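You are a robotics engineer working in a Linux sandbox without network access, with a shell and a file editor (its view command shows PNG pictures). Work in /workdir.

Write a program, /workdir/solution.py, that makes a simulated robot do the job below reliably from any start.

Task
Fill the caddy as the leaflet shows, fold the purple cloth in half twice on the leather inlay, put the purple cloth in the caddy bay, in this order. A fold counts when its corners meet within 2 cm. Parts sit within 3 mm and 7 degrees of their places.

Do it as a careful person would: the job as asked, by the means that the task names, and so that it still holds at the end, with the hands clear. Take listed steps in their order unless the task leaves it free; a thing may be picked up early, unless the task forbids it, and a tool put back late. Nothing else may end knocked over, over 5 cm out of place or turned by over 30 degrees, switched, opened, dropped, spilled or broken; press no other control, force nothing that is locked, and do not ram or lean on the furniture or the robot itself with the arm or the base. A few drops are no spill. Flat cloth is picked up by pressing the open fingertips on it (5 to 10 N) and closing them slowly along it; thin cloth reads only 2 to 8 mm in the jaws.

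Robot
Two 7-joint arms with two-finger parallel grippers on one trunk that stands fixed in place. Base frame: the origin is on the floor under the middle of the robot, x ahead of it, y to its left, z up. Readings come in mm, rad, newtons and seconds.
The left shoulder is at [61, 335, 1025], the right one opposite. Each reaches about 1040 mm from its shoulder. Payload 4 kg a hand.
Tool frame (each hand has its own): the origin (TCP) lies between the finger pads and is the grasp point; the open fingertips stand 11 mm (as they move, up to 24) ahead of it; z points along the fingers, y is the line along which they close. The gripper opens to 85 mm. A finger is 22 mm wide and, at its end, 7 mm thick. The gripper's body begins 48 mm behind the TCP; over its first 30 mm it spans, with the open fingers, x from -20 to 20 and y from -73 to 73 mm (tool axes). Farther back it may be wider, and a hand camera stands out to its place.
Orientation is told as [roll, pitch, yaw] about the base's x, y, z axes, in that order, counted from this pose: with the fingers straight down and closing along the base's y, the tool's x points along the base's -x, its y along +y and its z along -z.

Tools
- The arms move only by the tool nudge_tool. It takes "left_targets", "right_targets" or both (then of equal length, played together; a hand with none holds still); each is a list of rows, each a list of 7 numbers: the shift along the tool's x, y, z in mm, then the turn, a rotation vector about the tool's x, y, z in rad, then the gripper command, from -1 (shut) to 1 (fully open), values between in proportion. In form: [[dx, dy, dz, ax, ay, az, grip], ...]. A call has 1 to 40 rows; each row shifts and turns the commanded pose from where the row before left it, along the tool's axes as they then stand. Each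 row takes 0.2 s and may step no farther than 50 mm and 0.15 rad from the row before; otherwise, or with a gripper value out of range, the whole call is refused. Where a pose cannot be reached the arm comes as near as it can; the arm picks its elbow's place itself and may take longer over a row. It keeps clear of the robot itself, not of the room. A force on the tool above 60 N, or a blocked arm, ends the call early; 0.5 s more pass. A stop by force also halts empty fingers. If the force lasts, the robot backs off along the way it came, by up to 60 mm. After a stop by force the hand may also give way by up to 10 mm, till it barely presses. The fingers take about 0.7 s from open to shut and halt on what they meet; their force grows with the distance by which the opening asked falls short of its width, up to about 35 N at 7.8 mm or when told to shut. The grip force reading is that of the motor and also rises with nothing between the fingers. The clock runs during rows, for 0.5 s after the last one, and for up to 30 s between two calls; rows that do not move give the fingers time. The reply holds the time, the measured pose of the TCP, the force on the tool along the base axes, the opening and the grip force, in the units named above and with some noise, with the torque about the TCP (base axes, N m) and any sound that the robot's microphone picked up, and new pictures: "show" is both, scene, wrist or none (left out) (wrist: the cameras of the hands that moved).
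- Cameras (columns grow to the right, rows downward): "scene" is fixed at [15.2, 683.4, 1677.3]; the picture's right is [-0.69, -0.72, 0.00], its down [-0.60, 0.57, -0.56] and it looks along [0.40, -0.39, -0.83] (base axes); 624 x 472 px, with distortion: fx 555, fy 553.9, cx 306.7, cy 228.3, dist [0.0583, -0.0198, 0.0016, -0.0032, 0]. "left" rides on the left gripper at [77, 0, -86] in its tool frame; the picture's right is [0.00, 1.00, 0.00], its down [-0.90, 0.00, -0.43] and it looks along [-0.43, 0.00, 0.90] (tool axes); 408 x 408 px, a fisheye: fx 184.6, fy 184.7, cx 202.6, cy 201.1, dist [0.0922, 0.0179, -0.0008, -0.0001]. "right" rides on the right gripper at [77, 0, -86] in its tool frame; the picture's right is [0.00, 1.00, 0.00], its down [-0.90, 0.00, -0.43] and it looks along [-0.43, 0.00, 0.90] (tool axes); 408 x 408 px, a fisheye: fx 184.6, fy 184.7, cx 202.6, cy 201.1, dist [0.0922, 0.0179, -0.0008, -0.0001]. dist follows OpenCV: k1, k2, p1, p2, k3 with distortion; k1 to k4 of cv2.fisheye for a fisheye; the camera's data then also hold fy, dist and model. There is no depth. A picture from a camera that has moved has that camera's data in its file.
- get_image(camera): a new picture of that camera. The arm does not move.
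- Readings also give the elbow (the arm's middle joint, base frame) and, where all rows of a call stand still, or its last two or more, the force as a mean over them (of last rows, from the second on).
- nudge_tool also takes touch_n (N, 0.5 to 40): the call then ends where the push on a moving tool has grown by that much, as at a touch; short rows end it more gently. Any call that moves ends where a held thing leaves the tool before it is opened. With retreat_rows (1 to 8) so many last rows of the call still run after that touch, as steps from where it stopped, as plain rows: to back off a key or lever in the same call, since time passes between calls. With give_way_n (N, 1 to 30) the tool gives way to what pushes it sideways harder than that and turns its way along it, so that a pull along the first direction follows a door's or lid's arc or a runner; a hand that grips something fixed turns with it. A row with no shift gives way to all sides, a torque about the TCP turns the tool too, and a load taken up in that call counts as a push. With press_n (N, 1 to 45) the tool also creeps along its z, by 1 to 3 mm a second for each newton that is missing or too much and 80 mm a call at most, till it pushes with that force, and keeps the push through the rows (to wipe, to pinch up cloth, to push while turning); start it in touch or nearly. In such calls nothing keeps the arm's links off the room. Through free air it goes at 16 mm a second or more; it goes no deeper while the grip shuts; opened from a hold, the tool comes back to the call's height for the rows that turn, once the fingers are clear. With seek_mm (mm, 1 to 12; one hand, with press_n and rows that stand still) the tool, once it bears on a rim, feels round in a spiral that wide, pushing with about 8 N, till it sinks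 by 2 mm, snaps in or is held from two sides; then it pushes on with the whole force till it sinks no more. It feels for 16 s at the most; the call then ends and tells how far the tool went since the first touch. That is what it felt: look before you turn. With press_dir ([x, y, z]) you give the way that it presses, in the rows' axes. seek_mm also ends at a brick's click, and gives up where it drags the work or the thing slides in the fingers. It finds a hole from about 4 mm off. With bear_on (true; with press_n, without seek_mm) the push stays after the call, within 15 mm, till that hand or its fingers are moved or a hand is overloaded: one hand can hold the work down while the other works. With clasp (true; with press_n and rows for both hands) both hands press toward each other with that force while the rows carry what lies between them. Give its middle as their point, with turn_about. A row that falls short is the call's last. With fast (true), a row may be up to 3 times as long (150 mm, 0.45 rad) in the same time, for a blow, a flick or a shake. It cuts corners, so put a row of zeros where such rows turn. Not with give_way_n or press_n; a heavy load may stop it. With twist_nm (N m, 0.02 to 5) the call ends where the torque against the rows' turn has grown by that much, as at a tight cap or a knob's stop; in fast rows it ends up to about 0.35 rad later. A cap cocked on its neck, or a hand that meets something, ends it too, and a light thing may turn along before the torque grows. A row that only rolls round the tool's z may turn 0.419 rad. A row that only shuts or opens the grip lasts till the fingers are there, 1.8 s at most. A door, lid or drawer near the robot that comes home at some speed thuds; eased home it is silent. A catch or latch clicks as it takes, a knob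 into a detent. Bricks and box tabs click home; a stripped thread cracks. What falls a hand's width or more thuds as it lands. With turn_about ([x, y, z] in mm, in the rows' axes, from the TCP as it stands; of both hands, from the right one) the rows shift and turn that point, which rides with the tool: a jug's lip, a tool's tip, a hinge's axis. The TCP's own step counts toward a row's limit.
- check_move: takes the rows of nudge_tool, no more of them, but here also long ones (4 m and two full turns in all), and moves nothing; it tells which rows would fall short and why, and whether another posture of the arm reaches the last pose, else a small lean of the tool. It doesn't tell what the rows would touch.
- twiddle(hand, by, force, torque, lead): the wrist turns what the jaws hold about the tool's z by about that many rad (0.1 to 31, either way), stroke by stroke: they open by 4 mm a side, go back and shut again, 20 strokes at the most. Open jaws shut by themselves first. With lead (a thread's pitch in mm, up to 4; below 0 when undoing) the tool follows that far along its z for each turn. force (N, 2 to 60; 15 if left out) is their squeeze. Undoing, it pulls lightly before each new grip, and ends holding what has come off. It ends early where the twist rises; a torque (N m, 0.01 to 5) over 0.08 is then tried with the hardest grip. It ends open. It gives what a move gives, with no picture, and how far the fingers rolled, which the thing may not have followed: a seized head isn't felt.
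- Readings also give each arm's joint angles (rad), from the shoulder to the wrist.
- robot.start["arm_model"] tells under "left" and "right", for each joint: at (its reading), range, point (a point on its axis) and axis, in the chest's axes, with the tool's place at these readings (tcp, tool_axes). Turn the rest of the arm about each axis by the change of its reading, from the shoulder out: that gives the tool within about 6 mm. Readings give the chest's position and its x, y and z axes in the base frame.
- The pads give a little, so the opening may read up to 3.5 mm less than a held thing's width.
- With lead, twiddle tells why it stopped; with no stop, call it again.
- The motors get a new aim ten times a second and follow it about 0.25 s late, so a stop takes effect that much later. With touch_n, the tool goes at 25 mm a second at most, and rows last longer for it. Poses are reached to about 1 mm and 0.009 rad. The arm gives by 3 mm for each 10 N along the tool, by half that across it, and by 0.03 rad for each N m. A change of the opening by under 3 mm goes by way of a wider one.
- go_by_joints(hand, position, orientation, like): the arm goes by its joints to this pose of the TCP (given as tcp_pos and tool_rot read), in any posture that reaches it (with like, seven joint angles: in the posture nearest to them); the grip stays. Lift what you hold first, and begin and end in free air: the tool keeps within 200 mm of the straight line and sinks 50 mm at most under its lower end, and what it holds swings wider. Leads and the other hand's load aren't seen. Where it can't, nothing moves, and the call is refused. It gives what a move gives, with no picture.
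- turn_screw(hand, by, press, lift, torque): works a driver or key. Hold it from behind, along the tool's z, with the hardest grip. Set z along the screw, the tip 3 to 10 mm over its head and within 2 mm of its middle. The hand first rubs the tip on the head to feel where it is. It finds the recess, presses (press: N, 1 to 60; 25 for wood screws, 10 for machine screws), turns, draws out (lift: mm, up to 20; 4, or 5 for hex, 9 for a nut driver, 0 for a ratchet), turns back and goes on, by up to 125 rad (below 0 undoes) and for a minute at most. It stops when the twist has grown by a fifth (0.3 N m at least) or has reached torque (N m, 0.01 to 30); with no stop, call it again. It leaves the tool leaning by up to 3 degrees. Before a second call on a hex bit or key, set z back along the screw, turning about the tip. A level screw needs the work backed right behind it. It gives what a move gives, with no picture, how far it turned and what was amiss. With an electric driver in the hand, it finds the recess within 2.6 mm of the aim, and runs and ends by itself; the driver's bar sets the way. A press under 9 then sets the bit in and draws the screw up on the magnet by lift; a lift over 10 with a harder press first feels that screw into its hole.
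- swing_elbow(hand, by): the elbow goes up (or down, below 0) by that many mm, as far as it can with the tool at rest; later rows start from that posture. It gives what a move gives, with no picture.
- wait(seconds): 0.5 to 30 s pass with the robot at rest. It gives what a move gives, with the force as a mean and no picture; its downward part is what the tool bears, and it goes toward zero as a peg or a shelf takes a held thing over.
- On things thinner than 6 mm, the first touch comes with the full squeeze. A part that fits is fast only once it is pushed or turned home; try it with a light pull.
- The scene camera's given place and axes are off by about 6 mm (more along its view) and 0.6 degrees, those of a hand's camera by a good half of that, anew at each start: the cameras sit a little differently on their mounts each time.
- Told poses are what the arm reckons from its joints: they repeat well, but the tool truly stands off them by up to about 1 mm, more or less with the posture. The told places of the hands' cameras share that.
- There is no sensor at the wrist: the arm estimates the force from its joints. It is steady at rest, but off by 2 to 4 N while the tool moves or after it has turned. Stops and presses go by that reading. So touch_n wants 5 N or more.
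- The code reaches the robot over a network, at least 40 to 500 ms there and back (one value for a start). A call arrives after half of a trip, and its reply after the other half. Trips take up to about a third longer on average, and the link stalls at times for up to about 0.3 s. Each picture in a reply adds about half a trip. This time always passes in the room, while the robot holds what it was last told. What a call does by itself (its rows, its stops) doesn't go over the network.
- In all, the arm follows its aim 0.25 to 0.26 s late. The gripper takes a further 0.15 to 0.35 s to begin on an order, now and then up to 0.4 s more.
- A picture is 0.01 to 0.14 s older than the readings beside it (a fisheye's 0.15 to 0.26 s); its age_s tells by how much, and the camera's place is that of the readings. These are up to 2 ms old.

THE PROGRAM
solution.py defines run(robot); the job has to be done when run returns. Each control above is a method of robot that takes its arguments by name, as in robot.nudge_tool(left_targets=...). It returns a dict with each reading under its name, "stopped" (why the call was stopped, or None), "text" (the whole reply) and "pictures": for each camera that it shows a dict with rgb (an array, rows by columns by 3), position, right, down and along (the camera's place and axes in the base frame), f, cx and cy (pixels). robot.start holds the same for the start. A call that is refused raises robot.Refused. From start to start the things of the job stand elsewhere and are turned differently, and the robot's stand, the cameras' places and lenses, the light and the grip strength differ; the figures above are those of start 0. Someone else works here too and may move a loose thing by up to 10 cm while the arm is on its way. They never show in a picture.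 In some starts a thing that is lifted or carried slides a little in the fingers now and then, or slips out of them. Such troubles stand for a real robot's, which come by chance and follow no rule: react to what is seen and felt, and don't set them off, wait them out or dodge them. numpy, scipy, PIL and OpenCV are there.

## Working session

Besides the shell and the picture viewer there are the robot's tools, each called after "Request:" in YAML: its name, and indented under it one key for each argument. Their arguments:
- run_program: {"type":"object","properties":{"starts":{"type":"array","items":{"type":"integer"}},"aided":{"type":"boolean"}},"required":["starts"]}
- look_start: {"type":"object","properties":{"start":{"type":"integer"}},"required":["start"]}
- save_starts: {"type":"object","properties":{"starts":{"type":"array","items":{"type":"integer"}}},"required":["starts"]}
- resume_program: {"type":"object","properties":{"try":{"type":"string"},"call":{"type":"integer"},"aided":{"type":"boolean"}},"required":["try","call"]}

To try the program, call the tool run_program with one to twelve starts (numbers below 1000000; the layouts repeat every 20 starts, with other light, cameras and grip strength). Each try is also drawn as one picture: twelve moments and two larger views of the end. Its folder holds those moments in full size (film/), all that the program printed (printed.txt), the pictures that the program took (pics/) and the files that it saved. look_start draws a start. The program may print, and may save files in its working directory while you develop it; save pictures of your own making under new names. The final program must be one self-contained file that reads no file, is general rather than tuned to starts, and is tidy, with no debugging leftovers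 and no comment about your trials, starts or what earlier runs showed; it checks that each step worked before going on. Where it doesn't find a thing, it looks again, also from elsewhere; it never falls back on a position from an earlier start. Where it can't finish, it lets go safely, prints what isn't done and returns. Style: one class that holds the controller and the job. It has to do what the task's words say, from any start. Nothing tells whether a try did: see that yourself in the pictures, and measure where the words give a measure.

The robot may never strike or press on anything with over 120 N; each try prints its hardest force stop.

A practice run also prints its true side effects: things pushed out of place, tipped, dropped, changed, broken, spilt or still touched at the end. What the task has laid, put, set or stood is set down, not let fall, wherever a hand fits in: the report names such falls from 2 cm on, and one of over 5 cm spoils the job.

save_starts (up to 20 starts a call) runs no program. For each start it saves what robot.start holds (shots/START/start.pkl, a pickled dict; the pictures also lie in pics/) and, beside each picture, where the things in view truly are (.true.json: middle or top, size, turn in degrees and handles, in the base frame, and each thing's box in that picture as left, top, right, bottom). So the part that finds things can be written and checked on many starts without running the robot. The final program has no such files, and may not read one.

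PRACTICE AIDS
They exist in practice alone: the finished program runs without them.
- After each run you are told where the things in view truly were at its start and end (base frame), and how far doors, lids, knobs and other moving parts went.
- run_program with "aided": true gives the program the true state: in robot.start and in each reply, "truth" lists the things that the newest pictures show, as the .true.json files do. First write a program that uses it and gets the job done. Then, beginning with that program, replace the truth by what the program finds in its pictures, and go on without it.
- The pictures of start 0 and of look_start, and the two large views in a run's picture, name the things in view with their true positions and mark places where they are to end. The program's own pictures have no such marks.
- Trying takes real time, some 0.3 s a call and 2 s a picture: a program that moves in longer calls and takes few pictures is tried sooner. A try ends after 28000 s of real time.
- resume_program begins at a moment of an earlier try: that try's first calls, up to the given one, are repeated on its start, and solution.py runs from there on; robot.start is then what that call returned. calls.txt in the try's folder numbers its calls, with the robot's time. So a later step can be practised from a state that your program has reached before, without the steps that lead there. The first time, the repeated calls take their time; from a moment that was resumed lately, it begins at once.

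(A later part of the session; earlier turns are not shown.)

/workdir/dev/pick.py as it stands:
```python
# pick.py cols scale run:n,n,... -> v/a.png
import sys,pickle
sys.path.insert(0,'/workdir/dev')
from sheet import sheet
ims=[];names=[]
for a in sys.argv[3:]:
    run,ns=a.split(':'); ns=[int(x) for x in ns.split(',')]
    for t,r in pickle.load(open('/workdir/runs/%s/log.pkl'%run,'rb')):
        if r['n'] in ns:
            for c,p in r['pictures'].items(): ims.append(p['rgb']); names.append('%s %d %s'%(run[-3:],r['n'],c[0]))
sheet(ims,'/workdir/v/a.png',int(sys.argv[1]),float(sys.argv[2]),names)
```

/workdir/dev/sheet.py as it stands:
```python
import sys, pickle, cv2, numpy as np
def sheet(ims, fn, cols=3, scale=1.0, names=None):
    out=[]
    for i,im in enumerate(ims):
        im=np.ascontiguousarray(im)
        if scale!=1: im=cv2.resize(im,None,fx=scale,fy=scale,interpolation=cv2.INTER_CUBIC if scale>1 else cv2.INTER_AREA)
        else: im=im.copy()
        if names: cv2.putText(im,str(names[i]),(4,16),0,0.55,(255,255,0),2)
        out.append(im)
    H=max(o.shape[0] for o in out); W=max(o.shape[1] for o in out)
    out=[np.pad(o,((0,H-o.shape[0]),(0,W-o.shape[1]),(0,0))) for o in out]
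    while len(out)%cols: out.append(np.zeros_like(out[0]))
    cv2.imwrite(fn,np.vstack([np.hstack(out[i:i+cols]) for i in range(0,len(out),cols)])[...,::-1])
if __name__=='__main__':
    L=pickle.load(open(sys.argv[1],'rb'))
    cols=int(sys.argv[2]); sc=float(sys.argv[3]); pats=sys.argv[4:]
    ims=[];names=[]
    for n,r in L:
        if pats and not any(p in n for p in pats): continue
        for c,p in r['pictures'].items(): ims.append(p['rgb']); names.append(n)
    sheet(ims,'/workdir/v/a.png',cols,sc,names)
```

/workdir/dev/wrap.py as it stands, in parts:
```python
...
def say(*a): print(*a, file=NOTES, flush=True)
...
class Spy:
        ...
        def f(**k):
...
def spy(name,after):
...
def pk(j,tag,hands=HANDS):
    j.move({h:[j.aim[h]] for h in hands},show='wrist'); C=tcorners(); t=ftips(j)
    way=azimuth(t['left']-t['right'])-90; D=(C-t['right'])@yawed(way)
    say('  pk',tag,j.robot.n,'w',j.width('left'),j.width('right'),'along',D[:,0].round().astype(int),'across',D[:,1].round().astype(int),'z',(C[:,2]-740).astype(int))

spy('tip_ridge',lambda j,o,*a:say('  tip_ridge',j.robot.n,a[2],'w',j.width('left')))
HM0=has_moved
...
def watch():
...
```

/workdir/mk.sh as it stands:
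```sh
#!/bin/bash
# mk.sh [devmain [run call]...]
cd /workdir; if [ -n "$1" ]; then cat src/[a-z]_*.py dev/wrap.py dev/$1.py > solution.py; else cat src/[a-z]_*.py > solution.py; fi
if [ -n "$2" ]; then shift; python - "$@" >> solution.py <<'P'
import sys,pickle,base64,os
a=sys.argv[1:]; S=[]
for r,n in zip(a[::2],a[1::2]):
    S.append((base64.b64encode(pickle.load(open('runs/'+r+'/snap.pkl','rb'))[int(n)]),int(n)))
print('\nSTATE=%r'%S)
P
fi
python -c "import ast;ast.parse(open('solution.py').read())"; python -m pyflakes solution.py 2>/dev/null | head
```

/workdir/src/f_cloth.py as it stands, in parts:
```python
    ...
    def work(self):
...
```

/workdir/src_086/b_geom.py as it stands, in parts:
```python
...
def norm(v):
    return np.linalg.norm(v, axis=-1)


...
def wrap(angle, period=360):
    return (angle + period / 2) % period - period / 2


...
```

Request:
resume_program:
  try: "087_start273"
  call: 185
  aided: true

```text
start 273: the program ran to its end; ended at 366 s after 7 calls; force stops 0; side effects: care cloth is still touched; picture: runs/089_start273/film.png
truly, at the start (base frame, mm): silver dip jar middle [680.0, -125.0, 769.0], turned -64.0 degrees; polish bottle middle [631.0, 55.0, 781.0], turned 125.0 degrees; rinse bottle middle [483.0, -107.0, 781.0], turned -26.0 degrees; rouge stick middle [540.0, 14.0, 770.0], turned -177.0 degrees; swab tube middle [478.0, -269.0, 772.0], turned -116.0 degrees; wax stick middle [524.0, -43.0, 770.0], turned -87.0 degrees; dusting brush middle [588.0, -163.0, 780.0], turned 57.0 degrees; purple cloth middle [572.0, 128.0, 740.0], its own corners [[444.0, 259.0, 741.0], [439.0, 10.0, 741.0], [692.0, 3.0, 741.0], [696.0, 252.0, 742.0]], 100% lying open; leather inlay top [570.0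, 130.0, 740.0], turned -90.0 degrees; caddy bay top [509.0, 420.0, 745.0], turned -90.0 degrees; grey goods tray middle [565.0, -145.0, 745.0], turned -90.0 degrees; caddy middle [565.0, 420.0, 754.0], turned -90.0 degrees
truly, at the end (base frame, mm): silver dip jar middle [688.0, 480.0, 770.0], turned 1.0 degrees; polish bottle middle [692.0, 417.0, 785.0], turned 68.0 degrees; rinse bottle middle [691.0, 358.0, 782.0], turned -23.0 degrees; rouge stick middle [631.0, 486.0, 774.0], turned 127.0 degrees; swab tube middle [631.0, 438.0, 777.0], turned -141.0 degrees; wax stick middle [631.0, 394.0, 775.0], turned -57.0 degrees; dusting brush middle [630.0, 351.0, 781.0], turned 26.0 degrees; purple cloth middle [570.0, 128.0, 742.0], its own corners [[477.0, 270.0, 741.0], [443.0, 22.0, 741.0], [656.0, -8.0, 741.0], [691.0, 239.0, 742.0]], 90% lying open; leather inlay top [570.0, 130.0, 740.0], turned -90.0 degrees; grey goods tray middle [565.0, -145.0, 745.0], turned -90.0 degrees; caddy middle [565.0, 420.0, 754.0], turned -90.0 degrees; silver care set leaflet middle [897.0, 182.0, 873.0], turned -75.0 degrees
80,5,10,9 w 2.3 2.1 moved [[33, 12], [4, 12], [-36, -12], [-5, -13]] z [np.float64(2.6), np.float64(1.7)]
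```

Request:
resume_program:
  try: "087_start273"
  call: 185
  aided: true

```text
start 273: the program ran to its end; ended at 365 s after 7 calls; force stops 0; side effects: care cloth is still touched; picture: runs/090_start273/film.png
truly, at the start (base frame, mm): silver dip jar middle [680.0, -125.0, 769.0], turned -64.0 degrees; polish bottle middle [631.0, 55.0, 781.0], turned 125.0 degrees; rinse bottle middle [483.0, -107.0, 781.0], turned -26.0 degrees; rouge stick middle [540.0, 14.0, 770.0], turned -177.0 degrees; swab tube middle [478.0, -269.0, 772.0], turned -116.0 degrees; wax stick middle [524.0, -43.0, 770.0], turned -87.0 degrees; dusting brush middle [588.0, -163.0, 780.0], turned 57.0 degrees; purple cloth middle [572.0, 128.0, 740.0], its own corners [[444.0, 259.0, 741.0], [439.0, 10.0, 741.0], [692.0, 3.0, 741.0], [696.0, 252.0, 742.0]], 100% lying open; leather inlay top [570.0, 130.0, 740.0], turned -90.0 degrees; caddy bay top [509.0, 420.0, 745.0], turned -90.0 degrees; grey goods tray middle [565.0, -145.0, 745.0], turned -90.0 degrees; caddy middle [565.0, 420.0, 754.0], turned -90.0 degrees
truly, at the end (base frame, mm): silver dip jar middle [688.0, 480.0, 770.0], turned 1.0 degrees; polish bottle middle [692.0, 417.0, 785.0], turned 68.0 degrees; rinse bottle middle [691.0, 358.0, 782.0], turned -23.0 degrees; rouge stick middle [631.0, 486.0, 774.0], turned 127.0 degrees; swab tube middle [631.0, 438.0, 777.0], turned -141.0 degrees; wax stick middle [631.0, 394.0, 775.0], turned -57.0 degrees; dusting brush middle [630.0, 351.0, 781.0], turned 26.0 degrees; purple cloth middle [574.0, 127.0, 744.0], its own corners [[492.0, 260.0, 741.0], [480.0, 10.0, 741.0], [649.0, 0.0, 741.0], [664.0, 249.0, 742.0]], 72% lying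 open; leather inlay top [570.0, 130.0, 740.0], turned -90.0 degrees; grey goods tray middle [565.0, -145.0, 745.0], turned -90.0 degrees; caddy middle [565.0, 420.0, 754.0], turned -90.0 degrees; silver care set leaflet middle [897.0, 182.0, 873.0], turned -75.0 degrees
80,15,10,9 w 3.9 3.7 moved [[48, 2], [41, 1], [-43, -4], [-32, -4]] z [np.float64(3.3), np.float64(2.6)]
```

Request:
resume_program:
  try: "087_start273"
  call: 185
  aided: true

```text
start 273: the program ran to its end; ended at 364 s after 8 calls; force stops 0; side effects: care cloth is still touched; picture: runs/091_start273/film.png
truly, at the start (base frame, mm): silver dip jar middle [680.0, -125.0, 769.0], turned -64.0 degrees; polish bottle middle [631.0, 55.0, 781.0], turned 125.0 degrees; rinse bottle middle [483.0, -107.0, 781.0], turned -26.0 degrees; rouge stick middle [540.0, 14.0, 770.0], turned -177.0 degrees; swab tube middle [478.0, -269.0, 772.0], turned -116.0 degrees; wax stick middle [524.0, -43.0, 770.0], turned -87.0 degrees; dusting brush middle [588.0, -163.0, 780.0], turned 57.0 degrees; purple cloth middle [572.0, 128.0, 740.0], its own corners [[444.0, 259.0, 741.0], [439.0, 10.0, 741.0], [692.0, 3.0, 741.0], [696.0, 252.0, 742.0]], 100% lying open; leather inlay top [570.0, 130.0, 740.0], turned -90.0 degrees; caddy bay top [509.0, 420.0, 745.0], turned -90.0 degrees; grey goods tray middle [565.0, -145.0, 745.0], turned -90.0 degrees; caddy middle [565.0, 420.0, 754.0], turned -90.0 degrees
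truly, at the end (base frame, mm): silver dip jar middle [688.0, 480.0, 770.0], turned 1.0 degrees; polish bottle middle [692.0, 417.0, 785.0], turned 68.0 degrees; rinse bottle middle [691.0, 358.0, 782.0], turned -23.0 degrees; swab tube middle [631.0, 438.0, 777.0], turned -141.0 degrees; wax stick middle [631.0, 394.0, 775.0], turned -57.0 degrees; dusting brush middle [630.0, 351.0, 781.0], turned 26.0 degrees; purple cloth middle [575.0, 129.0, 743.0], its own corners [[488.0, 263.0, 741.0], [475.0, 13.0, 741.0], [658.0, -2.0, 741.0], [672.0, 247.0, 742.0]], 77% lying open; leather inlay top [570.0, 130.0, 740.0], turned -90.0 degrees; grey goods tray middle [565.0, -145.0, 745.0], turned -90.0 degrees; caddy middle [565.0, 420.0, 754.0], turned -90.0 degrees; silver care set leaflet middle [897.0, 182.0, 873.0], turned -75.0 degrees
80,12,0,9 w 2.3 2.1 moved [[44, 5], [36, 4], [-34, -6], [-24, -5]] z [np.float64(1.5), np.float64(1.1)]
```

Request:
resume_program:
  try: "087_start273"
  call: 185
  aided: true

```text
start 273: the program ran to its end; ended at 366 s after 7 calls; force stops 0; side effects: care cloth is still touched; picture: runs/092_start273/film.png
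truly, at the start (base frame, mm): silver dip jar middle [680.0, -125.0, 769.0], turned -64.0 degrees; polish bottle middle [631.0, 55.0, 781.0], turned 125.0 degrees; rinse bottle middle [483.0, -107.0, 781.0], turned -26.0 degrees; rouge stick middle [540.0, 14.0, 770.0], turned -177.0 degrees; swab tube middle [478.0, -269.0, 772.0], turned -116.0 degrees; wax stick middle [524.0, -43.0, 770.0], turned -87.0 degrees; dusting brush middle [588.0, -163.0, 780.0], turned 57.0 degrees; purple cloth middle [572.0, 128.0, 740.0], its own corners [[444.0, 259.0, 741.0], [439.0, 10.0, 741.0], [692.0, 3.0, 741.0], [696.0, 252.0, 742.0]], 100% lying open; leather inlay top [570.0, 130.0, 740.0], turned -90.0 degrees; caddy bay top [509.0, 420.0, 745.0], turned -90.0 degrees; grey goods tray middle [565.0, -145.0, 745.0], turned -90.0 degrees; caddy middle [565.0, 420.0, 754.0], turned -90.0 degrees
truly, at the end (base frame, mm): silver dip jar middle [688.0, 480.0, 770.0], turned 1.0 degrees; polish bottle middle [692.0, 417.0, 785.0], turned 68.0 degrees; rinse bottle middle [691.0, 358.0, 782.0], turned -23.0 degrees; rouge stick middle [631.0, 486.0, 774.0], turned 127.0 degrees; swab tube middle [631.0, 438.0, 777.0], turned -141.0 degrees; wax stick middle [631.0, 394.0, 775.0], turned -57.0 degrees; dusting brush middle [630.0, 351.0, 781.0], turned 26.0 degrees; purple cloth middle [565.0, 135.0, 744.0], its own corners [[502.0, 281.0, 741.0], [443.0, 38.0, 741.0], [655.0, 4.0, 741.0], [657.0, 253.0, 742.0]], 78% lying open; leather inlay top [570.0, 130.0, 740.0], turned -90.0 degrees; grey goods tray middle [565.0, -145.0, 745.0], turned -90.0 degrees; caddy middle [565.0, 420.0, 754.0], turned -90.0 degrees; silver care set leaflet middle [897.0, 182.0, 873.0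], turned -75.0 degrees
80,9,10,5.5 w 3.2 2.1 moved [[58, 23], [4, 28], [-37, 0], [-39, 0]] z [np.float64(3.3), np.float64(2.6)]
```

```bash
cd /workdir; python dev/pick.py 6 0.7 088_start273:191,192 089_start273:191,192 090_start273:191,192 091_start273:191,192 092_start273:191,192
```

```text
(no output)
```

```bash
cd /workdir; for b in $(ls runs | cut -c1-3 | sort -u | awk '$1>=41'); do n=$(cat runs/${b}_*/notes.txt 2>/dev/null | grep -c "strip"); if [ "$n" -gt 2 ]; then f=$(ls runs/${b}_*/solution.py | head -1); echo "== $b: $(grep -m1 -A1 -E '^ +Fold\(|^FIRST|^FOLD' $f | tr -d '\n' | sed 's/  */ /g' | cut -c1-200)"; for R in runs/${b}_*; do echo -n "$(grep -m1 VARIANT $R/notes.txt | cut -c8-30):$(grep -m1 strip $R/notes.txt | sed -E 's/.*L \[ *([-0-9]+) +([-0-9]+).*R \[ *([-0-9]+) +([-0-9]+).*/\1,\2 \3,\4/' | cut -c1-24) | "; done; echo; fi; done
```

```text
== 046: FOLDS = ( Fold((590, 200, 0), -1, (9, 9), (44, 44), (CLOTH_SIDE / 2, CLOTH_SIDE),
:-2,-2 3,-1 | : | :21,-11 3,-11 | :-5,-1 3,-1 | :-1,-3 3,-2 | :9,-4 3,-3 | 
== 062: FOLDS = ( Fold((340, 200, 0), -1, (9, 9), (44, 44), (CLOTH_SIDE / 2, CLOTH_SIDE),
:6,-3 13,-6 | 
== 063: FOLDS = ( Fold((340, 200, 0), -1, (9, 9), (44, 44), (CLOTH_SIDE / 2, CLOTH_SIDE),
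:7,-6 14,-5 | 
== 081: FOLDS = ( Fold((340, 200, 0), -1, -4.5, 0, (CLOTH_SIDE / 2, CLOTH_SIDE),
 0 (1, 44, -4.5):7,-5 11,-4 |  1 (1, 19, -4.5):8,10 -29,11 |  2 (1, 19, -4.5):8,-3 4,-1 |  3 (0, 19, -5):6,-4 3,-3 |  4 (1, 44, -4.5):8,-5 6,-3 |  5 (1, 19, -3):7,-3 2,-3 |  6 (1, 44, -3):7,-3 4,-2 |  7 (1, 19, -6):-5,-8 3,-8 |  1 (1, 19, -4.5): |  9 (1, 44, -4.5):7,-2 3,-2 |  10 (1, 19, -4.5):9,-4 2,-2 |  11 (0, 19, -5):7,-2 4,-2 | 
== 084: FOLDS = ( Fold((340, 200, 0), -1, -3.5, 0.6, 6.5, (CLOTH_SIDE / 2, CLOTH_SIDE),
 6 44 -4.5 0:6,-8 -7,-7 |  0 44 -4.5 0:9,-2 4,-1 |  9 44 -4.5 0:7,-4 5,-3 |  7 60 13 10:8,-2 5,-3 |  1 60 13 10:9,-2 3,-1 |  10 60 13 10:54,-42 7,0 |  8 80 13 10:9,-3 3,-3 |  2 80 13 10:9,-2 3,-1 |  11 80 13 10:7,-2 3,-2 |  3 44 -4.5 0:8,-3 3,-2 |  4 60 13 10:15,13 -33,15 |  5 80 13 10:9,-3 4,-3 | 
== 086: FOLDS = ( Fold((340, 200, 0), -1, -3.5, 0.6, 6.5, (CLOTH_SIDE / 2, CLOTH_SIDE),
 0 80 15:-4,-8 4,-4 |  1 62 15:-12,2 -21,-1 |  2 80 10:-19,-15 7,-12 |  3 62 15:-13,-12 -2,-12 |  4 80 15:-23,-26 15,-25 |  5 62 10:-10,-5 -7,-6 |  6 80 15:-3,-8 7,-9 |  7 62 15:-15,-9 0,-9 |  8 80 10:-7,-21 0,-20 |  9 62 15:21,-2 6,0 |  10 80 15:-11,-28 9,-27 |  11 62 10:-11,-9 0,-9 | 
== 087: FOLDS = ( Fold((340, 200, 0), -1, -3.5, 0.6, 44, 5.5, (1, 1), (9, 9), 6.5, (CLOTH_SIDE / 2, CLOTH_SIDE),
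: | :8,-5 12,-4 | :9,-3 4,-2 | :9,-2 4,-2 | :9,-2 2,0 | : | :8,-3 4,-2 | :9,-3 4,-2 | :20,-7 -15,-7 | :7,-2 2,-1 | :1,-9 3,-9 | : | 
```

```bash
cd /workdir; cat >> dev/wrap.py <<'P'
def variant():
    import fcntl
    with open('/workdir/dev/queue.txt','r+') as f:
        fcntl.flock(f,fcntl.LOCK_EX); L=f.read().strip().split('\n'); f.seek(0); f.truncate(); f.write('\n'.join(L[1:]+L[:1])+'\n')
    say('VARIANT',L[0]); return eval(L[0].split(' ',1)[1])
P
python - <<'P'
s=open('/workdir/dev/wrap.py').read()
s=s.replace("""'across',D[:,1].round().astype(int),'z',(C[:,2]-740).astype(int))

spy('tip""","""'across',D[:,1].round().astype(int),'d %.0f'%norm(t['left']-t['right']),'tz %.1f %.1f'%(t['left'][2]-740,t['right'][2]-740))

spy('tip""")
open('/workdir/dev/wrap.py','w').write(s)
P
cat > dev/m30.py <<'P'
def main(j):
    global FOLDS
    ins,sh=variant()
    FOLDS=(FOLDS[0]._replace(insets=(ins,ins),shift=sh,skew=0,leeway=9),FOLDS[1])
    watch(); j.work()
P
printf '0 14,-3\n1 14,-0.5\n2 14,2\n' > dev/queue.txt; ./mk.sh m30
```

```text
(no output)
```

Request:
run_program:
  starts: [280,287,295,281,286,291,294,296,297,298,299,290]
  aided: true

```text
start 280: the program ran to its end; ended at 613 s after 275 calls; force stops 0; side effects: none; picture: runs/093_start280/film.png
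truly, at the start (base frame, mm): silver dip jar middle [591.0, 197.0, 766.0], turned -43.0 degrees; polish bottle middle [341.0, 130.0, 780.0], turned 1.0 degrees; rinse bottle middle [510.0, 53.0, 781.0], turned 138.0 degrees; rouge stick middle [397.0, 204.0, 770.0], turned 56.0 degrees; swab tube middle [470.0, -26.0, 776.0], turned 62.0 degrees; wax stick middle [513.0, 115.0, 771.0], turned 102.0 degrees; dusting brush middle [567.0, 41.0, 780.0], turned 160.0 degrees; purple cloth middle [505.0, 229.0, 740.0], its own corners [[379.0, 363.0, 741.0], [370.0, 113.0, 741.0], [622.0, 102.0, 741.0], [630.0, 350.0, 742.0]], 100% lying open; leather inlay top [520.0, 280.0, 740.0], turned -90.0 degrees; caddy bay top [459.0, 570.0, 745.0], turned -90.0 degrees; caddy middle [515.0, 570.0, 754.0], turned -90.0 degrees
truly, at the end (base frame, mm): silver dip jar middle [639.0, 630.0, 770.0], turned -46.0 degrees; polish bottle middle [641.0, 567.0, 785.0], turned -47.0 degrees; rinse bottle middle [641.0, 507.0, 782.0], turned 142.0 degrees; rouge stick middle [581.0, 636.0, 774.0], turned 47.0 degrees; swab tube middle [581.0, 587.0, 777.0], turned 39.0 degrees; wax stick middle [580.0, 543.0, 775.0], turned 120.0 degrees; dusting brush middle [580.0, 502.0, 781.0], turned -139.0 degrees; purple cloth middle [454.0, 568.0, 753.0], its own corners [[411.0, 638.0, 747.0], [401.0, 628.0, 746.0], [423.0, 640.0, 746.0], [417.0, 636.0, 746.0]], 25% lying open; leather inlay top [520.0, 280.0, 740.0], turned -90.0 degrees; caddy bay top [459.0, 570.0, 745.0], turned -90.0 degrees; caddy middle [515.0, 570.0, 754.0], turned -90.0 degrees
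Looking again: the fingers met something at the dusting brush.
The caddy is filled and the folded cloth lies in its bay.

start 287: the program ran to its end; ended at 540 s after 251 calls; force stops 0; side effects: none; picture: runs/093_start287/film.png
truly, at the start (base frame, mm): silver dip jar middle [546.0, 80.0, 765.0], turned 39.0 degrees; polish bottle middle [414.0, -145.0, 780.0], turned 62.0 degrees; rinse bottle middle [444.0, -1.0, 781.0], turned -11.0 degrees; rouge stick middle [530.0, -163.0, 769.0], turned -5.0 degrees; swab tube middle [344.0, 130.0, 772.0], turned -26.0 degrees; wax stick middle [320.0, -91.0, 770.0], turned -119.0 degrees; dusting brush middle [717.0, 20.0, 776.0], turned 35.0 degrees; purple cloth middle [583.0, 235.0, 740.0], its own corners [[432.0, 338.0, 741.0], [476.0, 93.0, 741.0], [725.0, 135.0, 741.0], [681.0, 380.0, 742.0]], 100% lying open; leather inlay top [520.0, 230.0, 740.0], turned -90.0 degrees; caddy bay top [459.0, 520.0, 745.0], turned -90.0 degrees; caddy middle [515.0, 520.0, 754.0], turned -90.0 degrees; silver care set leaflet middle [862.0, 253.0, 873.0], turned -91.0 degrees
truly, at the end (base frame, mm): silver dip jar middle [639.0, 581.0, 770.0], turned 46.0 degrees; polish bottle middle [640.0, 517.0, 785.0], turned 12.0 degrees; rinse bottle middle [642.0, 458.0, 782.0], turned -17.0 degrees; rouge stick middle [581.0, 587.0, 774.0], turned 23.0 degrees; swab tube middle [581.0, 539.0, 777.0], turned -59.0 degrees; wax stick middle [582.0, 493.0, 775.0], turned -88.0 degrees; dusting brush middle [581.0, 450.0, 781.0], turned 118.0 degrees; purple cloth middle [452.0, 521.0, 752.0], its own corners [[401.0, 586.0, 749.0], [400.0, 578.0, 746.0], [401.0, 579.0, 746.0], [402.0, 587.0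, 746.0]], 24% lying open; leather inlay top [520.0, 230.0, 740.0], turned -90.0 degrees; caddy bay top [459.0, 520.0, 745.0], turned -90.0 degrees; caddy middle [515.0, 520.0, 754.0], turned -90.0 degrees
The caddy is filled and the folded cloth lies in its bay.

start 295: the program ran to its end; ended at 722 s after 315 calls; force stops 0; side effects: none; picture: runs/093_start295/film.png
truly, at the start (base frame, mm): silver dip jar middle [502.0, 5.0, 769.0], turned 61.0 degrees; polish bottle middle [650.0, 26.0, 784.0], turned 7.0 degrees; rinse bottle middle [617.0, 127.0, 777.0], turned -65.0 degrees; rouge stick middle [482.0, -117.0, 769.0], turned -63.0 degrees; swab tube middle [737.0, 158.0, 772.0], turned -126.0 degrees; wax stick middle [383.0, -112.0, 770.0], turned -124.0 degrees; dusting brush middle [826.0, -26.0, 776.0], turned -106.0 degrees; purple cloth middle [572.0, 278.0, 740.0], its own corners [[444.0, 409.0, 741.0], [439.0, 160.0, 741.0], [692.0, 153.0, 741.0], [696.0, 402.0, 742.0]], 100% lying open; leather inlay top [570.0, 280.0, 740.0], turned -90.0 degrees; caddy bay top [509.0, 570.0, 745.0], turned -90.0 degrees; caddy middle [565.0, 570.0, 754.0], turned -90.0 degrees
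truly, at the end (base frame, mm): silver dip jar middle [689.0, 630.0, 770.0], turned 78.0 degrees; polish bottle middle [691.0, 567.0, 785.0], turned 85.0 degrees; rinse bottle middle [692.0, 508.0, 782.0], turned -59.0 degrees; rouge stick middle [632.0, 636.0, 774.0], turned -48.0 degrees; swab tube middle [631.0, 589.0, 777.0], turned -177.0 degrees; wax stick middle [632.0, 543.0, 775.0], turned -95.0 degrees; dusting brush middle [631.0, 500.0, 781.0], turned -20.0 degrees; purple cloth middle [507.0, 571.0, 753.0], its own corners [[455.0, 638.0, 749.0], [464.0, 628.0, 746.0], [460.0, 631.0, 747.0], [463.0, 637.0, 747.0]], 24% lying open; leather inlay top [570.0, 280.0, 740.0], turned -90.0 degrees; caddy bay top [509.0, 570.0, 745.0], turned -90.0 degrees; caddy middle [565.0, 570.0, 754.0], turned -90.0 degrees
The caddy is filled and the folded cloth lies in its bay.

start 281: the program ran to its end; ended at 543 s after 246 calls; force stops 0; side effects: none; picture: runs/093_start281/film.png
truly, at the start (base frame, mm): silver dip jar middle [315.0, 94.0, 765.0], turned -146.0 degrees; polish bottle middle [469.0, 127.0, 781.0], turned 57.0 degrees; rinse bottle middle [457.0, -129.0, 777.0], turned 115.0 degrees; rouge stick middle [281.0, -82.0, 773.0], turned -134.0 degrees; swab tube middle [557.0, -22.0, 776.0], turned 141.0 degrees; wax stick middle [341.0, -49.0, 774.0], turned -45.0 degrees; dusting brush middle [376.0, -237.0, 776.0], turned 149.0 degrees; purple cloth middle [421.0, 229.0, 740.0], its own corners [[294.0, 359.0, 741.0], [289.0, 110.0, 740.0], [542.0, 103.0, 741.0], [546.0, 352.0, 742.0]], 100% lying open; leather inlay top [420.0, 230.0, 740.0], turned -90.0 degrees; caddy bay top [358.0, 520.0, 745.0], turned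 -90.0 degrees; grey goods tray middle [415.0, -44.0, 745.0], turned -90.0 degrees; caddy middle [415.0, 520.0, 754.0], turned -90.0 degrees; silver care set leaflet middle [764.0, 306.0, 873.0], turned -85.0 degrees
truly, at the end (base frame, mm): silver dip jar middle [539.0, 579.0, 770.0], turned -151.0 degrees; polish bottle middle [540.0, 517.0, 785.0], turned -1.0 degrees; rinse bottle middle [541.0, 458.0, 782.0], turned 119.0 degrees; rouge stick middle [482.0, 586.0, 774.0], turned -131.0 degrees; swab tube middle [481.0, 538.0, 777.0], turned 112.0 degrees; wax stick middle [481.0, 493.0, 775.0], turned -16.0 degrees; dusting brush middle [480.0, 451.0, 781.0], turned -120.0 degrees; purple cloth middle [349.0, 525.0, 751.0], its own corners [[299.0, 589.0, 750.0], [294.0, 581.0, 746.0], [304.0, 589.0, 746.0], [301.0, 595.0, 746.0]], 27% lying open; leather inlay top [420.0, 230.0, 740.0], turned -90.0 degrees; caddy bay top [358.0, 520.0, 745.0], turned -90.0 degrees; caddy middle [415.0, 520.0, 754.0], turned -90.0 degrees
The caddy is filled and the folded cloth lies in its bay.

start 286: the program ran to its end; ended at 525 s after 241 calls; force stops 0; side effects: none; picture: runs/093_start286/film.png
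truly, at the start (base frame, mm): silver dip jar middle [429.0, 116.0, 765.0], turned -97.0 degrees; polish bottle middle [512.0, -31.0, 784.0], turned -177.0 degrees; rinse bottle middle [608.0, -1.0, 781.0], turned 150.0 degrees; rouge stick middle [414.0, 27.0, 773.0], turned -170.0 degrees; swab tube middle [375.0, -144.0, 772.0], turned -132.0 degrees; wax stick middle [362.0, -48.0, 774.0], turned 126.0 degrees; dusting brush middle [469.0, 27.0, 780.0], turned 104.0 degrees; purple cloth middle [472.0, 252.0, 740.0], its own corners [[353.0, 390.0, 741.0], [333.0, 142.0, 741.0], [584.0, 118.0, 741.0], [604.0, 367.0, 742.0]], 100% lying open; leather inlay top [470.0, 280.0, 740.0], turned -90.0 degrees; caddy bay top [408.0, 570.0, 745.0], turned -90.0 degrees; caddy middle [465.0, 570.0, 754.0], turned -90.0 degrees
truly, at the end (base frame, mm): silver dip jar middle [588.0, 631.0, 770.0], turned -98.0 degrees; polish bottle middle [591.0, 567.0, 785.0], turned 144.0 degrees; rinse bottle middle [591.0, 508.0, 782.0], turned 155.0 degrees; rouge stick middle [530.0, 636.0, 774.0], turned -172.0 degrees; swab tube middle [530.0, 589.0, 777.0], turned -152.0 degrees; wax stick middle [530.0, 543.0, 775.0], turned 157.0 degrees; dusting brush middle [530.0, 500.0, 781.0], turned 176.0 degrees; purple cloth middle [405.0, 575.0, 751.0], its own corners [[360.0, 640.0, 750.0], [339.0, 628.0, 746.0], [356.0, 631.0, 747.0], [361.0, 643.0, 746.0]], 25% lying open; leather inlay top [470.0, 280.0, 740.0], turned -90.0 degrees; caddy bay top [408.0, 570.0, 745.0], turned -90.0 degrees; caddy middle [465.0, 570.0, 754.0], turned -90.0 degrees
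The caddy is filled and the folded cloth lies in its bay.

start 291: the program ran to its end; ended at 521 s after 260 calls; force stops 0; side effects: none; picture: runs/093_start291/film.png
truly, at the start (base frame, mm): silver dip jar middle [406.0, -244.0, 765.0], turned 44.0 degrees; polish bottle middle [510.0, -1.0, 781.0], turned 64.0 degrees; rinse bottle middle [758.0, -111.0, 777.0], turned 111.0 degrees; rouge stick middle [654.0, 27.0, 769.0], turned 37.0 degrees; swab tube middle [457.0, -152.0, 776.0], turned -178.0 degrees; wax stick middle [318.0, -88.0, 770.0], turned 23.0 degrees; dusting brush middle [612.0, -152.0, 780.0], turned -75.0 degrees; purple cloth middle [494.0, 92.0, 740.0], its own corners [[373.0, 228.0, 741.0], [357.0, -21.0, 741.0], [609.0, -39.0, 741.0], [624.0, 209.0, 742.0]], 100% lying open; leather inlay top [520.0, 130.0, 740.0], turned -90.0 degrees; caddy bay top [458.0, 420.0, 745.0], turned -90.0 degrees; grey goods tray middle [515.0, -145.0, 745.0], turned -90.0 degrees; caddy middle [515.0, 420.0, 754.0], turned -90.0 degrees; silver care set leaflet middle [855.0, 161.0, 873.0], turned -93.0 degrees
truly, at the end (base frame, mm): silver dip jar middle [640.0, 480.0, 770.0], turned 42.0 degrees; polish bottle middle [641.0, 417.0, 785.0], turned 14.0 degrees; rinse bottle middle [641.0, 358.0, 782.0], turned 161.0 degrees; rouge stick middle [581.0, 486.0, 774.0], turned 38.0 degrees; swab tube middle [581.0, 438.0, 777.0], turned 154.0 degrees; wax stick middle [580.0, 393.0, 775.0], turned 58.0 degrees; dusting brush middle [580.0, 350.0, 781.0], turned -106.0 degrees; purple cloth middle [449.0, 426.0, 754.0], its own corners [[426.0, 500.0, 748.0], [400.0, 476.0, 746.0], [405.0, 483.0, 747.0], [407.0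, 492.0, 746.0]], 22% lying open; leather inlay top [520.0, 130.0, 740.0], turned -90.0 degrees; caddy bay top [458.0, 420.0, 745.0], turned -90.0 degrees; caddy middle [515.0, 420.0, 754.0], turned -90.0 degrees
The caddy is filled and the folded cloth lies in its bay.

start 294: the program ran to its end; ended at 559 s after 251 calls; force stops 0; side effects: none; picture: runs/093_start294/film.png
truly, at the start (base frame, mm): silver dip jar middle [587.0, -10.0, 769.0], turned 104.0 degrees; polish bottle middle [395.0, 129.0, 780.0], turned -13.0 degrees; rinse bottle middle [385.0, -154.0, 777.0], turned -41.0 degrees; rouge stick middle [385.0, -31.0, 773.0], turned -124.0 degrees; swab tube middle [678.0, 152.0, 773.0], turned 112.0 degrees; wax stick middle [397.0, 48.0, 770.0], turned 135.0 degrees; dusting brush middle [556.0, -199.0, 776.0], turned 35.0 degrees; purple cloth middle [583.0, 237.0, 740.0], its own corners [[432.0, 340.0, 741.0], [477.0, 95.0, 741.0], [725.0, 138.0, 741.0], [680.0, 382.0, 742.0]], 100% lying open; leather inlay top [520.0, 230.0, 740.0], turned -90.0 degrees; caddy bay top [458.0, 520.0, 745.0], turned -90.0 degrees; caddy middle [515.0, 520.0, 754.0], turned -90.0 degrees; grey goods tray middle [487.0, -45.0, 745.0], turned -90.0 degrees; silver care set leaflet middle [876.0, 356.0, 873.0], turned -79.0 degrees
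truly, at the end (base frame, mm): silver dip jar middle [639.0, 580.0, 770.0], turned 100.0 degrees; polish bottle middle [640.0, 517.0, 785.0], turned -84.0 degrees; rinse bottle middle [641.0, 458.0, 782.0], turned -44.0 degrees; rouge stick middle [582.0, 586.0, 774.0], turned -96.0 degrees; swab tube middle [581.0, 538.0, 777.0], turned 74.0 degrees; wax stick middle [581.0, 493.0, 775.0], turned 163.0 degrees; dusting brush middle [580.0, 451.0, 781.0], turned 141.0 degrees; purple cloth middle [463.0, 522.0, 752.0], its own corners [[416.0, 587.0, 749.0], [413.0, 578.0, 746.0], [413.0, 584.0, 746.0], [408.0, 582.0, 746.0]], 24% lying open; leather inlay top [520.0, 230.0, 740.0], turned -90.0 degrees; caddy bay top [458.0, 520.0, 745.0], turned -90.0 degrees; caddy middle [515.0, 520.0, 754.0], turned -90.0 degrees
The caddy is filled and the folded cloth lies in its bay.

start 296: the program ran to its end; ended at 537 s after 269 calls; force stops 0; side effects: none; picture: runs/093_start296/film.png
truly, at the start (base frame, mm): silver dip jar middle [483.0, 123.0, 766.0], turned -135.0 degrees; polish bottle middle [252.0, -200.0, 780.0], turned 82.0 degrees; rinse bottle middle [217.0, -3.0, 777.0], turned -152.0 degrees; rouge stick middle [424.0, -99.0, 773.0], turned -164.0 degrees; swab tube middle [366.0, -126.0, 776.0], turned -33.0 degrees; wax stick middle [339.0, -217.0, 770.0], turned -46.0 degrees; dusting brush middle [591.0, -97.0, 776.0], turned -91.0 degrees; purple cloth middle [465.0, 148.0, 740.0], its own corners [[348.0, 289.0, 741.0], [324.0, 41.0, 741.0], [575.0, 14.0, 741.0], [599.0, 262.0, 742.0]], 100% lying open; leather inlay top [420.0, 180.0, 740.0], turned -90.0 degrees; caddy bay top [359.0, 470.0, 745.0], turned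 -90.0 degrees; caddy middle [415.0, 470.0, 754.0], turned -90.0 degrees; grey goods tray middle [415.0, -95.0, 745.0], turned -90.0 degrees; silver care set leaflet middle [759.0, 250.0, 873.0], turned -87.0 degrees
truly, at the end (base frame, mm): silver dip jar middle [540.0, 530.0, 770.0], turned -132.0 degrees; rouge stick middle [482.0, 536.0, 774.0], turned -178.0 degrees; swab tube middle [481.0, 488.0, 777.0], turned -64.0 degrees; wax stick middle [481.0, 443.0, 775.0], turned 2.0 degrees; dusting brush middle [481.0, 401.0, 781.0], turned -126.0 degrees; purple cloth middle [346.0, 472.0, 756.0], its own corners [[305.0, 533.0, 749.0], [287.0, 529.0, 746.0], [298.0, 535.0, 747.0], [313.0, 532.0, 748.0]], 23% lying open; leather inlay top [420.0, 180.0, 740.0], turned -90.0 degrees; caddy bay top [359.0, 470.0, 745.0], turned -90.0 degrees; caddy middle [415.0, 470.0, 754.0], turned -90.0 degrees
The caddy is filled and the folded cloth lies in its bay.

start 297: the program ran to its end; ended at 520 s after 257 calls; force stops 0; side effects: none; picture: runs/093_start297/film.png
truly, at the start (base frame, mm): silver dip jar middle [531.0, -311.0, 765.0], turned -129.0 degrees; polish bottle middle [401.0, -23.0, 780.0], turned -32.0 degrees; rinse bottle middle [547.0, -178.0, 781.0], turned -175.0 degrees; rouge stick middle [419.0, -255.0, 769.0], turned 90.0 degrees; swab tube middle [602.0, 51.0, 773.0], turned -86.0 degrees; wax stick middle [486.0, -134.0, 774.0], turned 136.0 degrees; dusting brush middle [370.0, -214.0, 776.0], turned -137.0 degrees; purple cloth middle [622.0, 128.0, 740.0], its own corners [[473.0, 234.0, 741.0], [513.0, -12.0, 741.0], [762.0, 25.0, 741.0], [722.0, 271.0, 742.0]], 100% lying open; leather inlay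 top [570.0, 130.0, 740.0], turned -90.0 degrees; caddy bay top [509.0, 420.0, 745.0], turned -90.0 degrees; grey goods tray middle [565.0, -145.0, 745.0], turned -90.0 degrees; caddy middle [565.0, 420.0, 754.0], turned -90.0 degrees
truly, at the end (base frame, mm): silver dip jar middle [689.0, 479.0, 770.0], turned -32.0 degrees; polish bottle middle [691.0, 416.0, 785.0], turned -83.0 degrees; rinse bottle middle [692.0, 358.0, 782.0], turned 159.0 degrees; rouge stick middle [630.0, 486.0, 774.0], turned 134.0 degrees; swab tube middle [631.0, 439.0, 777.0], turned -123.0 degrees; wax stick middle [631.0, 393.0, 775.0], turned 159.0 degrees; dusting brush middle [630.0, 351.0, 781.0], turned -150.0 degrees; purple cloth middle [508.0, 421.0, 751.0], its own corners [[445.0, 487.0, 748.0], [448.0, 469.0, 746.0], [462.0, 481.0, 746.0], [457.0, 485.0, 746.0]], 25% lying open; leather inlay top [570.0, 130.0, 740.0], turned -90.0 degrees; caddy bay top [509.0, 420.0, 745.0], turned -90.0 degrees; caddy middle [565.0, 420.0, 754.0], turned -90.0 degrees
The caddy is filled and the folded cloth lies in its bay.

start 298: the program ran to its end; ended at 610 s after 279 calls; force stops 0; side effects: none; picture: runs/093_start298/film.png
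truly, at the start (base frame, mm): silver dip jar middle [577.0, -83.0, 769.0], turned -129.0 degrees; polish bottle middle [362.0, 93.0, 780.0], turned -129.0 degrees; rinse bottle middle [401.0, -248.0, 777.0], turned -95.0 degrees; rouge stick middle [362.0, 11.0, 769.0], turned 98.0 degrees; swab tube middle [317.0, -90.0, 772.0], turned -141.0 degrees; wax stick middle [657.0, -76.0, 774.0], turned -151.0 degrees; dusting brush middle [529.0, -172.0, 776.0], turned 33.0 degrees; purple cloth middle [566.0, 131.0, 740.0], its own corners [[402.0, 213.0, 741.0], [480.0, -24.0, 741.0], [721.0, 52.0, 741.0], [643.0, 289.0, 742.0]], 100% lying open; leather inlay top [520.0, 180.0, 740.0], turned -90.0 degrees; caddy bay top [458.0, 470.0, 745.0], turned -90.0 degrees; grey goods tray middle [515.0, -95.0, 745.0], turned -90.0 degrees; caddy middle [515.0, 470.0, 754.0], turned -90.0 degrees; silver care set leaflet middle [860.0, 183.0, 873.0], turned -82.0 degrees
truly, at the end (base frame, mm): silver dip jar middle [639.0, 531.0, 770.0], turned -132.0 degrees; polish bottle middle [642.0, 468.0, 785.0], turned 177.0 degrees; rinse bottle middle [641.0, 408.0, 782.0], turned -87.0 degrees; rouge stick middle [580.0, 536.0, 774.0], turned 106.0 degrees; swab tube middle [580.0, 489.0, 777.0], turned -171.0 degrees; wax stick middle [581.0, 444.0, 775.0], turned -150.0 degrees; dusting brush middle [580.0, 400.0, 781.0], turned 12.0 degrees; purple cloth middle [451.0, 472.0, 752.0], its own corners [[405.0, 538.0, 749.0], [397.0, 526.0, 746.0], [394.0, 529.0, 747.0], [397.0, 536.0, 747.0]], 25% lying open; leather inlay top [520.0, 180.0, 740.0], turned -90.0 degrees; caddy bay top [458.0, 470.0, 745.0], turned -90.0 degrees; caddy middle [515.0, 470.0, 754.0],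 turned -90.0 degrees
The caddy is filled and the folded cloth lies in its bay.

start 299: the program ran to its end; ended at 563 s after 284 calls; force stops 0; side effects: none; picture: runs/093_start299/film.png
truly, at the start (base frame, mm): silver dip jar middle [360.0, -97.0, 769.0], turned -25.0 degrees; polish bottle middle [574.0, -7.0, 780.0], turned -80.0 degrees; rinse bottle middle [409.0, 58.0, 778.0], turned 100.0 degrees; rouge stick middle [506.0, 36.0, 770.0], turned 169.0 degrees; swab tube middle [417.0, -243.0, 772.0], turned -116.0 degrees; wax stick middle [484.0, -121.0, 774.0], turned 159.0 degrees; dusting brush middle [380.0, -19.0, 776.0], turned 82.0 degrees; purple cloth middle [427.0, 141.0, 740.0], its own corners [[263.0, 223.0, 741.0], [341.0, -14.0, 741.0], [581.0, 62.0, 741.0], [504.0, 298.0, 742.0]], 100% lying open; leather inlay top [420.0, 180.0, 740.0], turned -90.0 degrees; caddy bay top [358.0, 470.0, 745.0], turned -90.0 degrees; grey goods tray middle [415.0, -95.0, 745.0], turned -90.0 degrees; caddy middle [415.0, 470.0, 754.0], turned -90.0 degrees
truly, at the end (base frame, mm): silver dip jar middle [539.0, 530.0, 770.0], turned -22.0 degrees; polish bottle middle [541.0, 467.0, 785.0], turned -136.0 degrees; rinse bottle middle [540.0, 408.0, 782.0], turned 102.0 degrees; rouge stick middle [481.0, 537.0, 774.0], turned 168.0 degrees; swab tube middle [481.0, 488.0, 777.0], turned -132.0 degrees; wax stick middle [480.0, 443.0, 775.0], turned -170.0 degrees; dusting brush middle [480.0, 400.0, 781.0], turned 154.0 degrees; purple cloth middle [351.0, 468.0, 753.0], its own corners [[298.0, 529.0, 748.0], [291.0, 496.0, 746.0], [294.0, 528.0, 746.0], [299.0, 529.0, 747.0]], 26% lying open; leather inlay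 top [420.0, 180.0, 740.0], turned -90.0 degrees; caddy bay top [358.0, 470.0, 745.0], turned -90.0 degrees; caddy middle [415.0, 470.0, 754.0], turned -90.0 degrees
The caddy is filled and the folded cloth lies in its bay.

start 290: the program ran to its end; ended at 493 s after 245 calls; force stops 0; side effects: none; picture: runs/093_start290/film.png
truly, at the start (base frame, mm): silver dip jar middle [321.0, -196.0, 765.0], turned 103.0 degrees; polish bottle middle [481.0, 4.0, 781.0], turned -25.0 degrees; rinse bottle middle [420.0, -127.0, 781.0], turned -12.0 degrees; rouge stick middle [607.0, 27.0, 770.0], turned 55.0 degrees; swab tube middle [591.0, -105.0, 776.0], turned 128.0 degrees; wax stick middle [678.0, -5.0, 770.0], turned 111.0 degrees; dusting brush middle [503.0, -149.0, 780.0], turned 77.0 degrees; purple cloth middle [580.0, 118.0, 740.0], its own corners [[426.0, 217.0, 741.0], [477.0, -27.0, 741.0], [725.0, 22.0, 741.0], [674.0, 266.0, 742.0]], 100% lying open; leather inlay top [520.0, 130.0, 740.0], turned -90.0 degrees; caddy bay top [459.0, 420.0, 745.0], turned -90.0 degrees; caddy middle [515.0, 420.0, 754.0], turned -90.0 degrees; grey goods tray middle [515.0, -145.0, 745.0], turned -90.0 degrees; silver care set leaflet middle [855.0, 158.0, 873.0], turned -88.0 degrees
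truly, at the end (base frame, mm): silver dip jar middle [639.0, 479.0, 770.0], turned 110.0 degrees; polish bottle middle [641.0, 417.0, 785.0], turned -69.0 degrees; rinse bottle middle [641.0, 357.0, 782.0], turned -18.0 degrees; rouge stick middle [581.0, 485.0, 774.0], turned 56.0 degrees; swab tube middle [582.0, 438.0, 777.0], turned 83.0 degrees; wax stick middle [582.0, 393.0, 775.0], turned 116.0 degrees; dusting brush middle [580.0, 352.0, 781.0], turned 156.0 degrees; purple cloth middle [455.0, 425.0, 752.0], its own corners [[392.0, 485.0, 749.0], [390.0, 470.0, 746.0], [427.0, 493.0, 746.0], [401.0, 485.0, 746.0]], 25% lying open; leather inlay top [520.0, 130.0, 740.0], turned -90.0 degrees; caddy bay top [459.0, 420.0, 745.0], turned -90.0 degrees; caddy middle [515.0, 420.0, 754.0], turned -90.0 degrees
The caddy is filled and the folded cloth lies in its bay.
```

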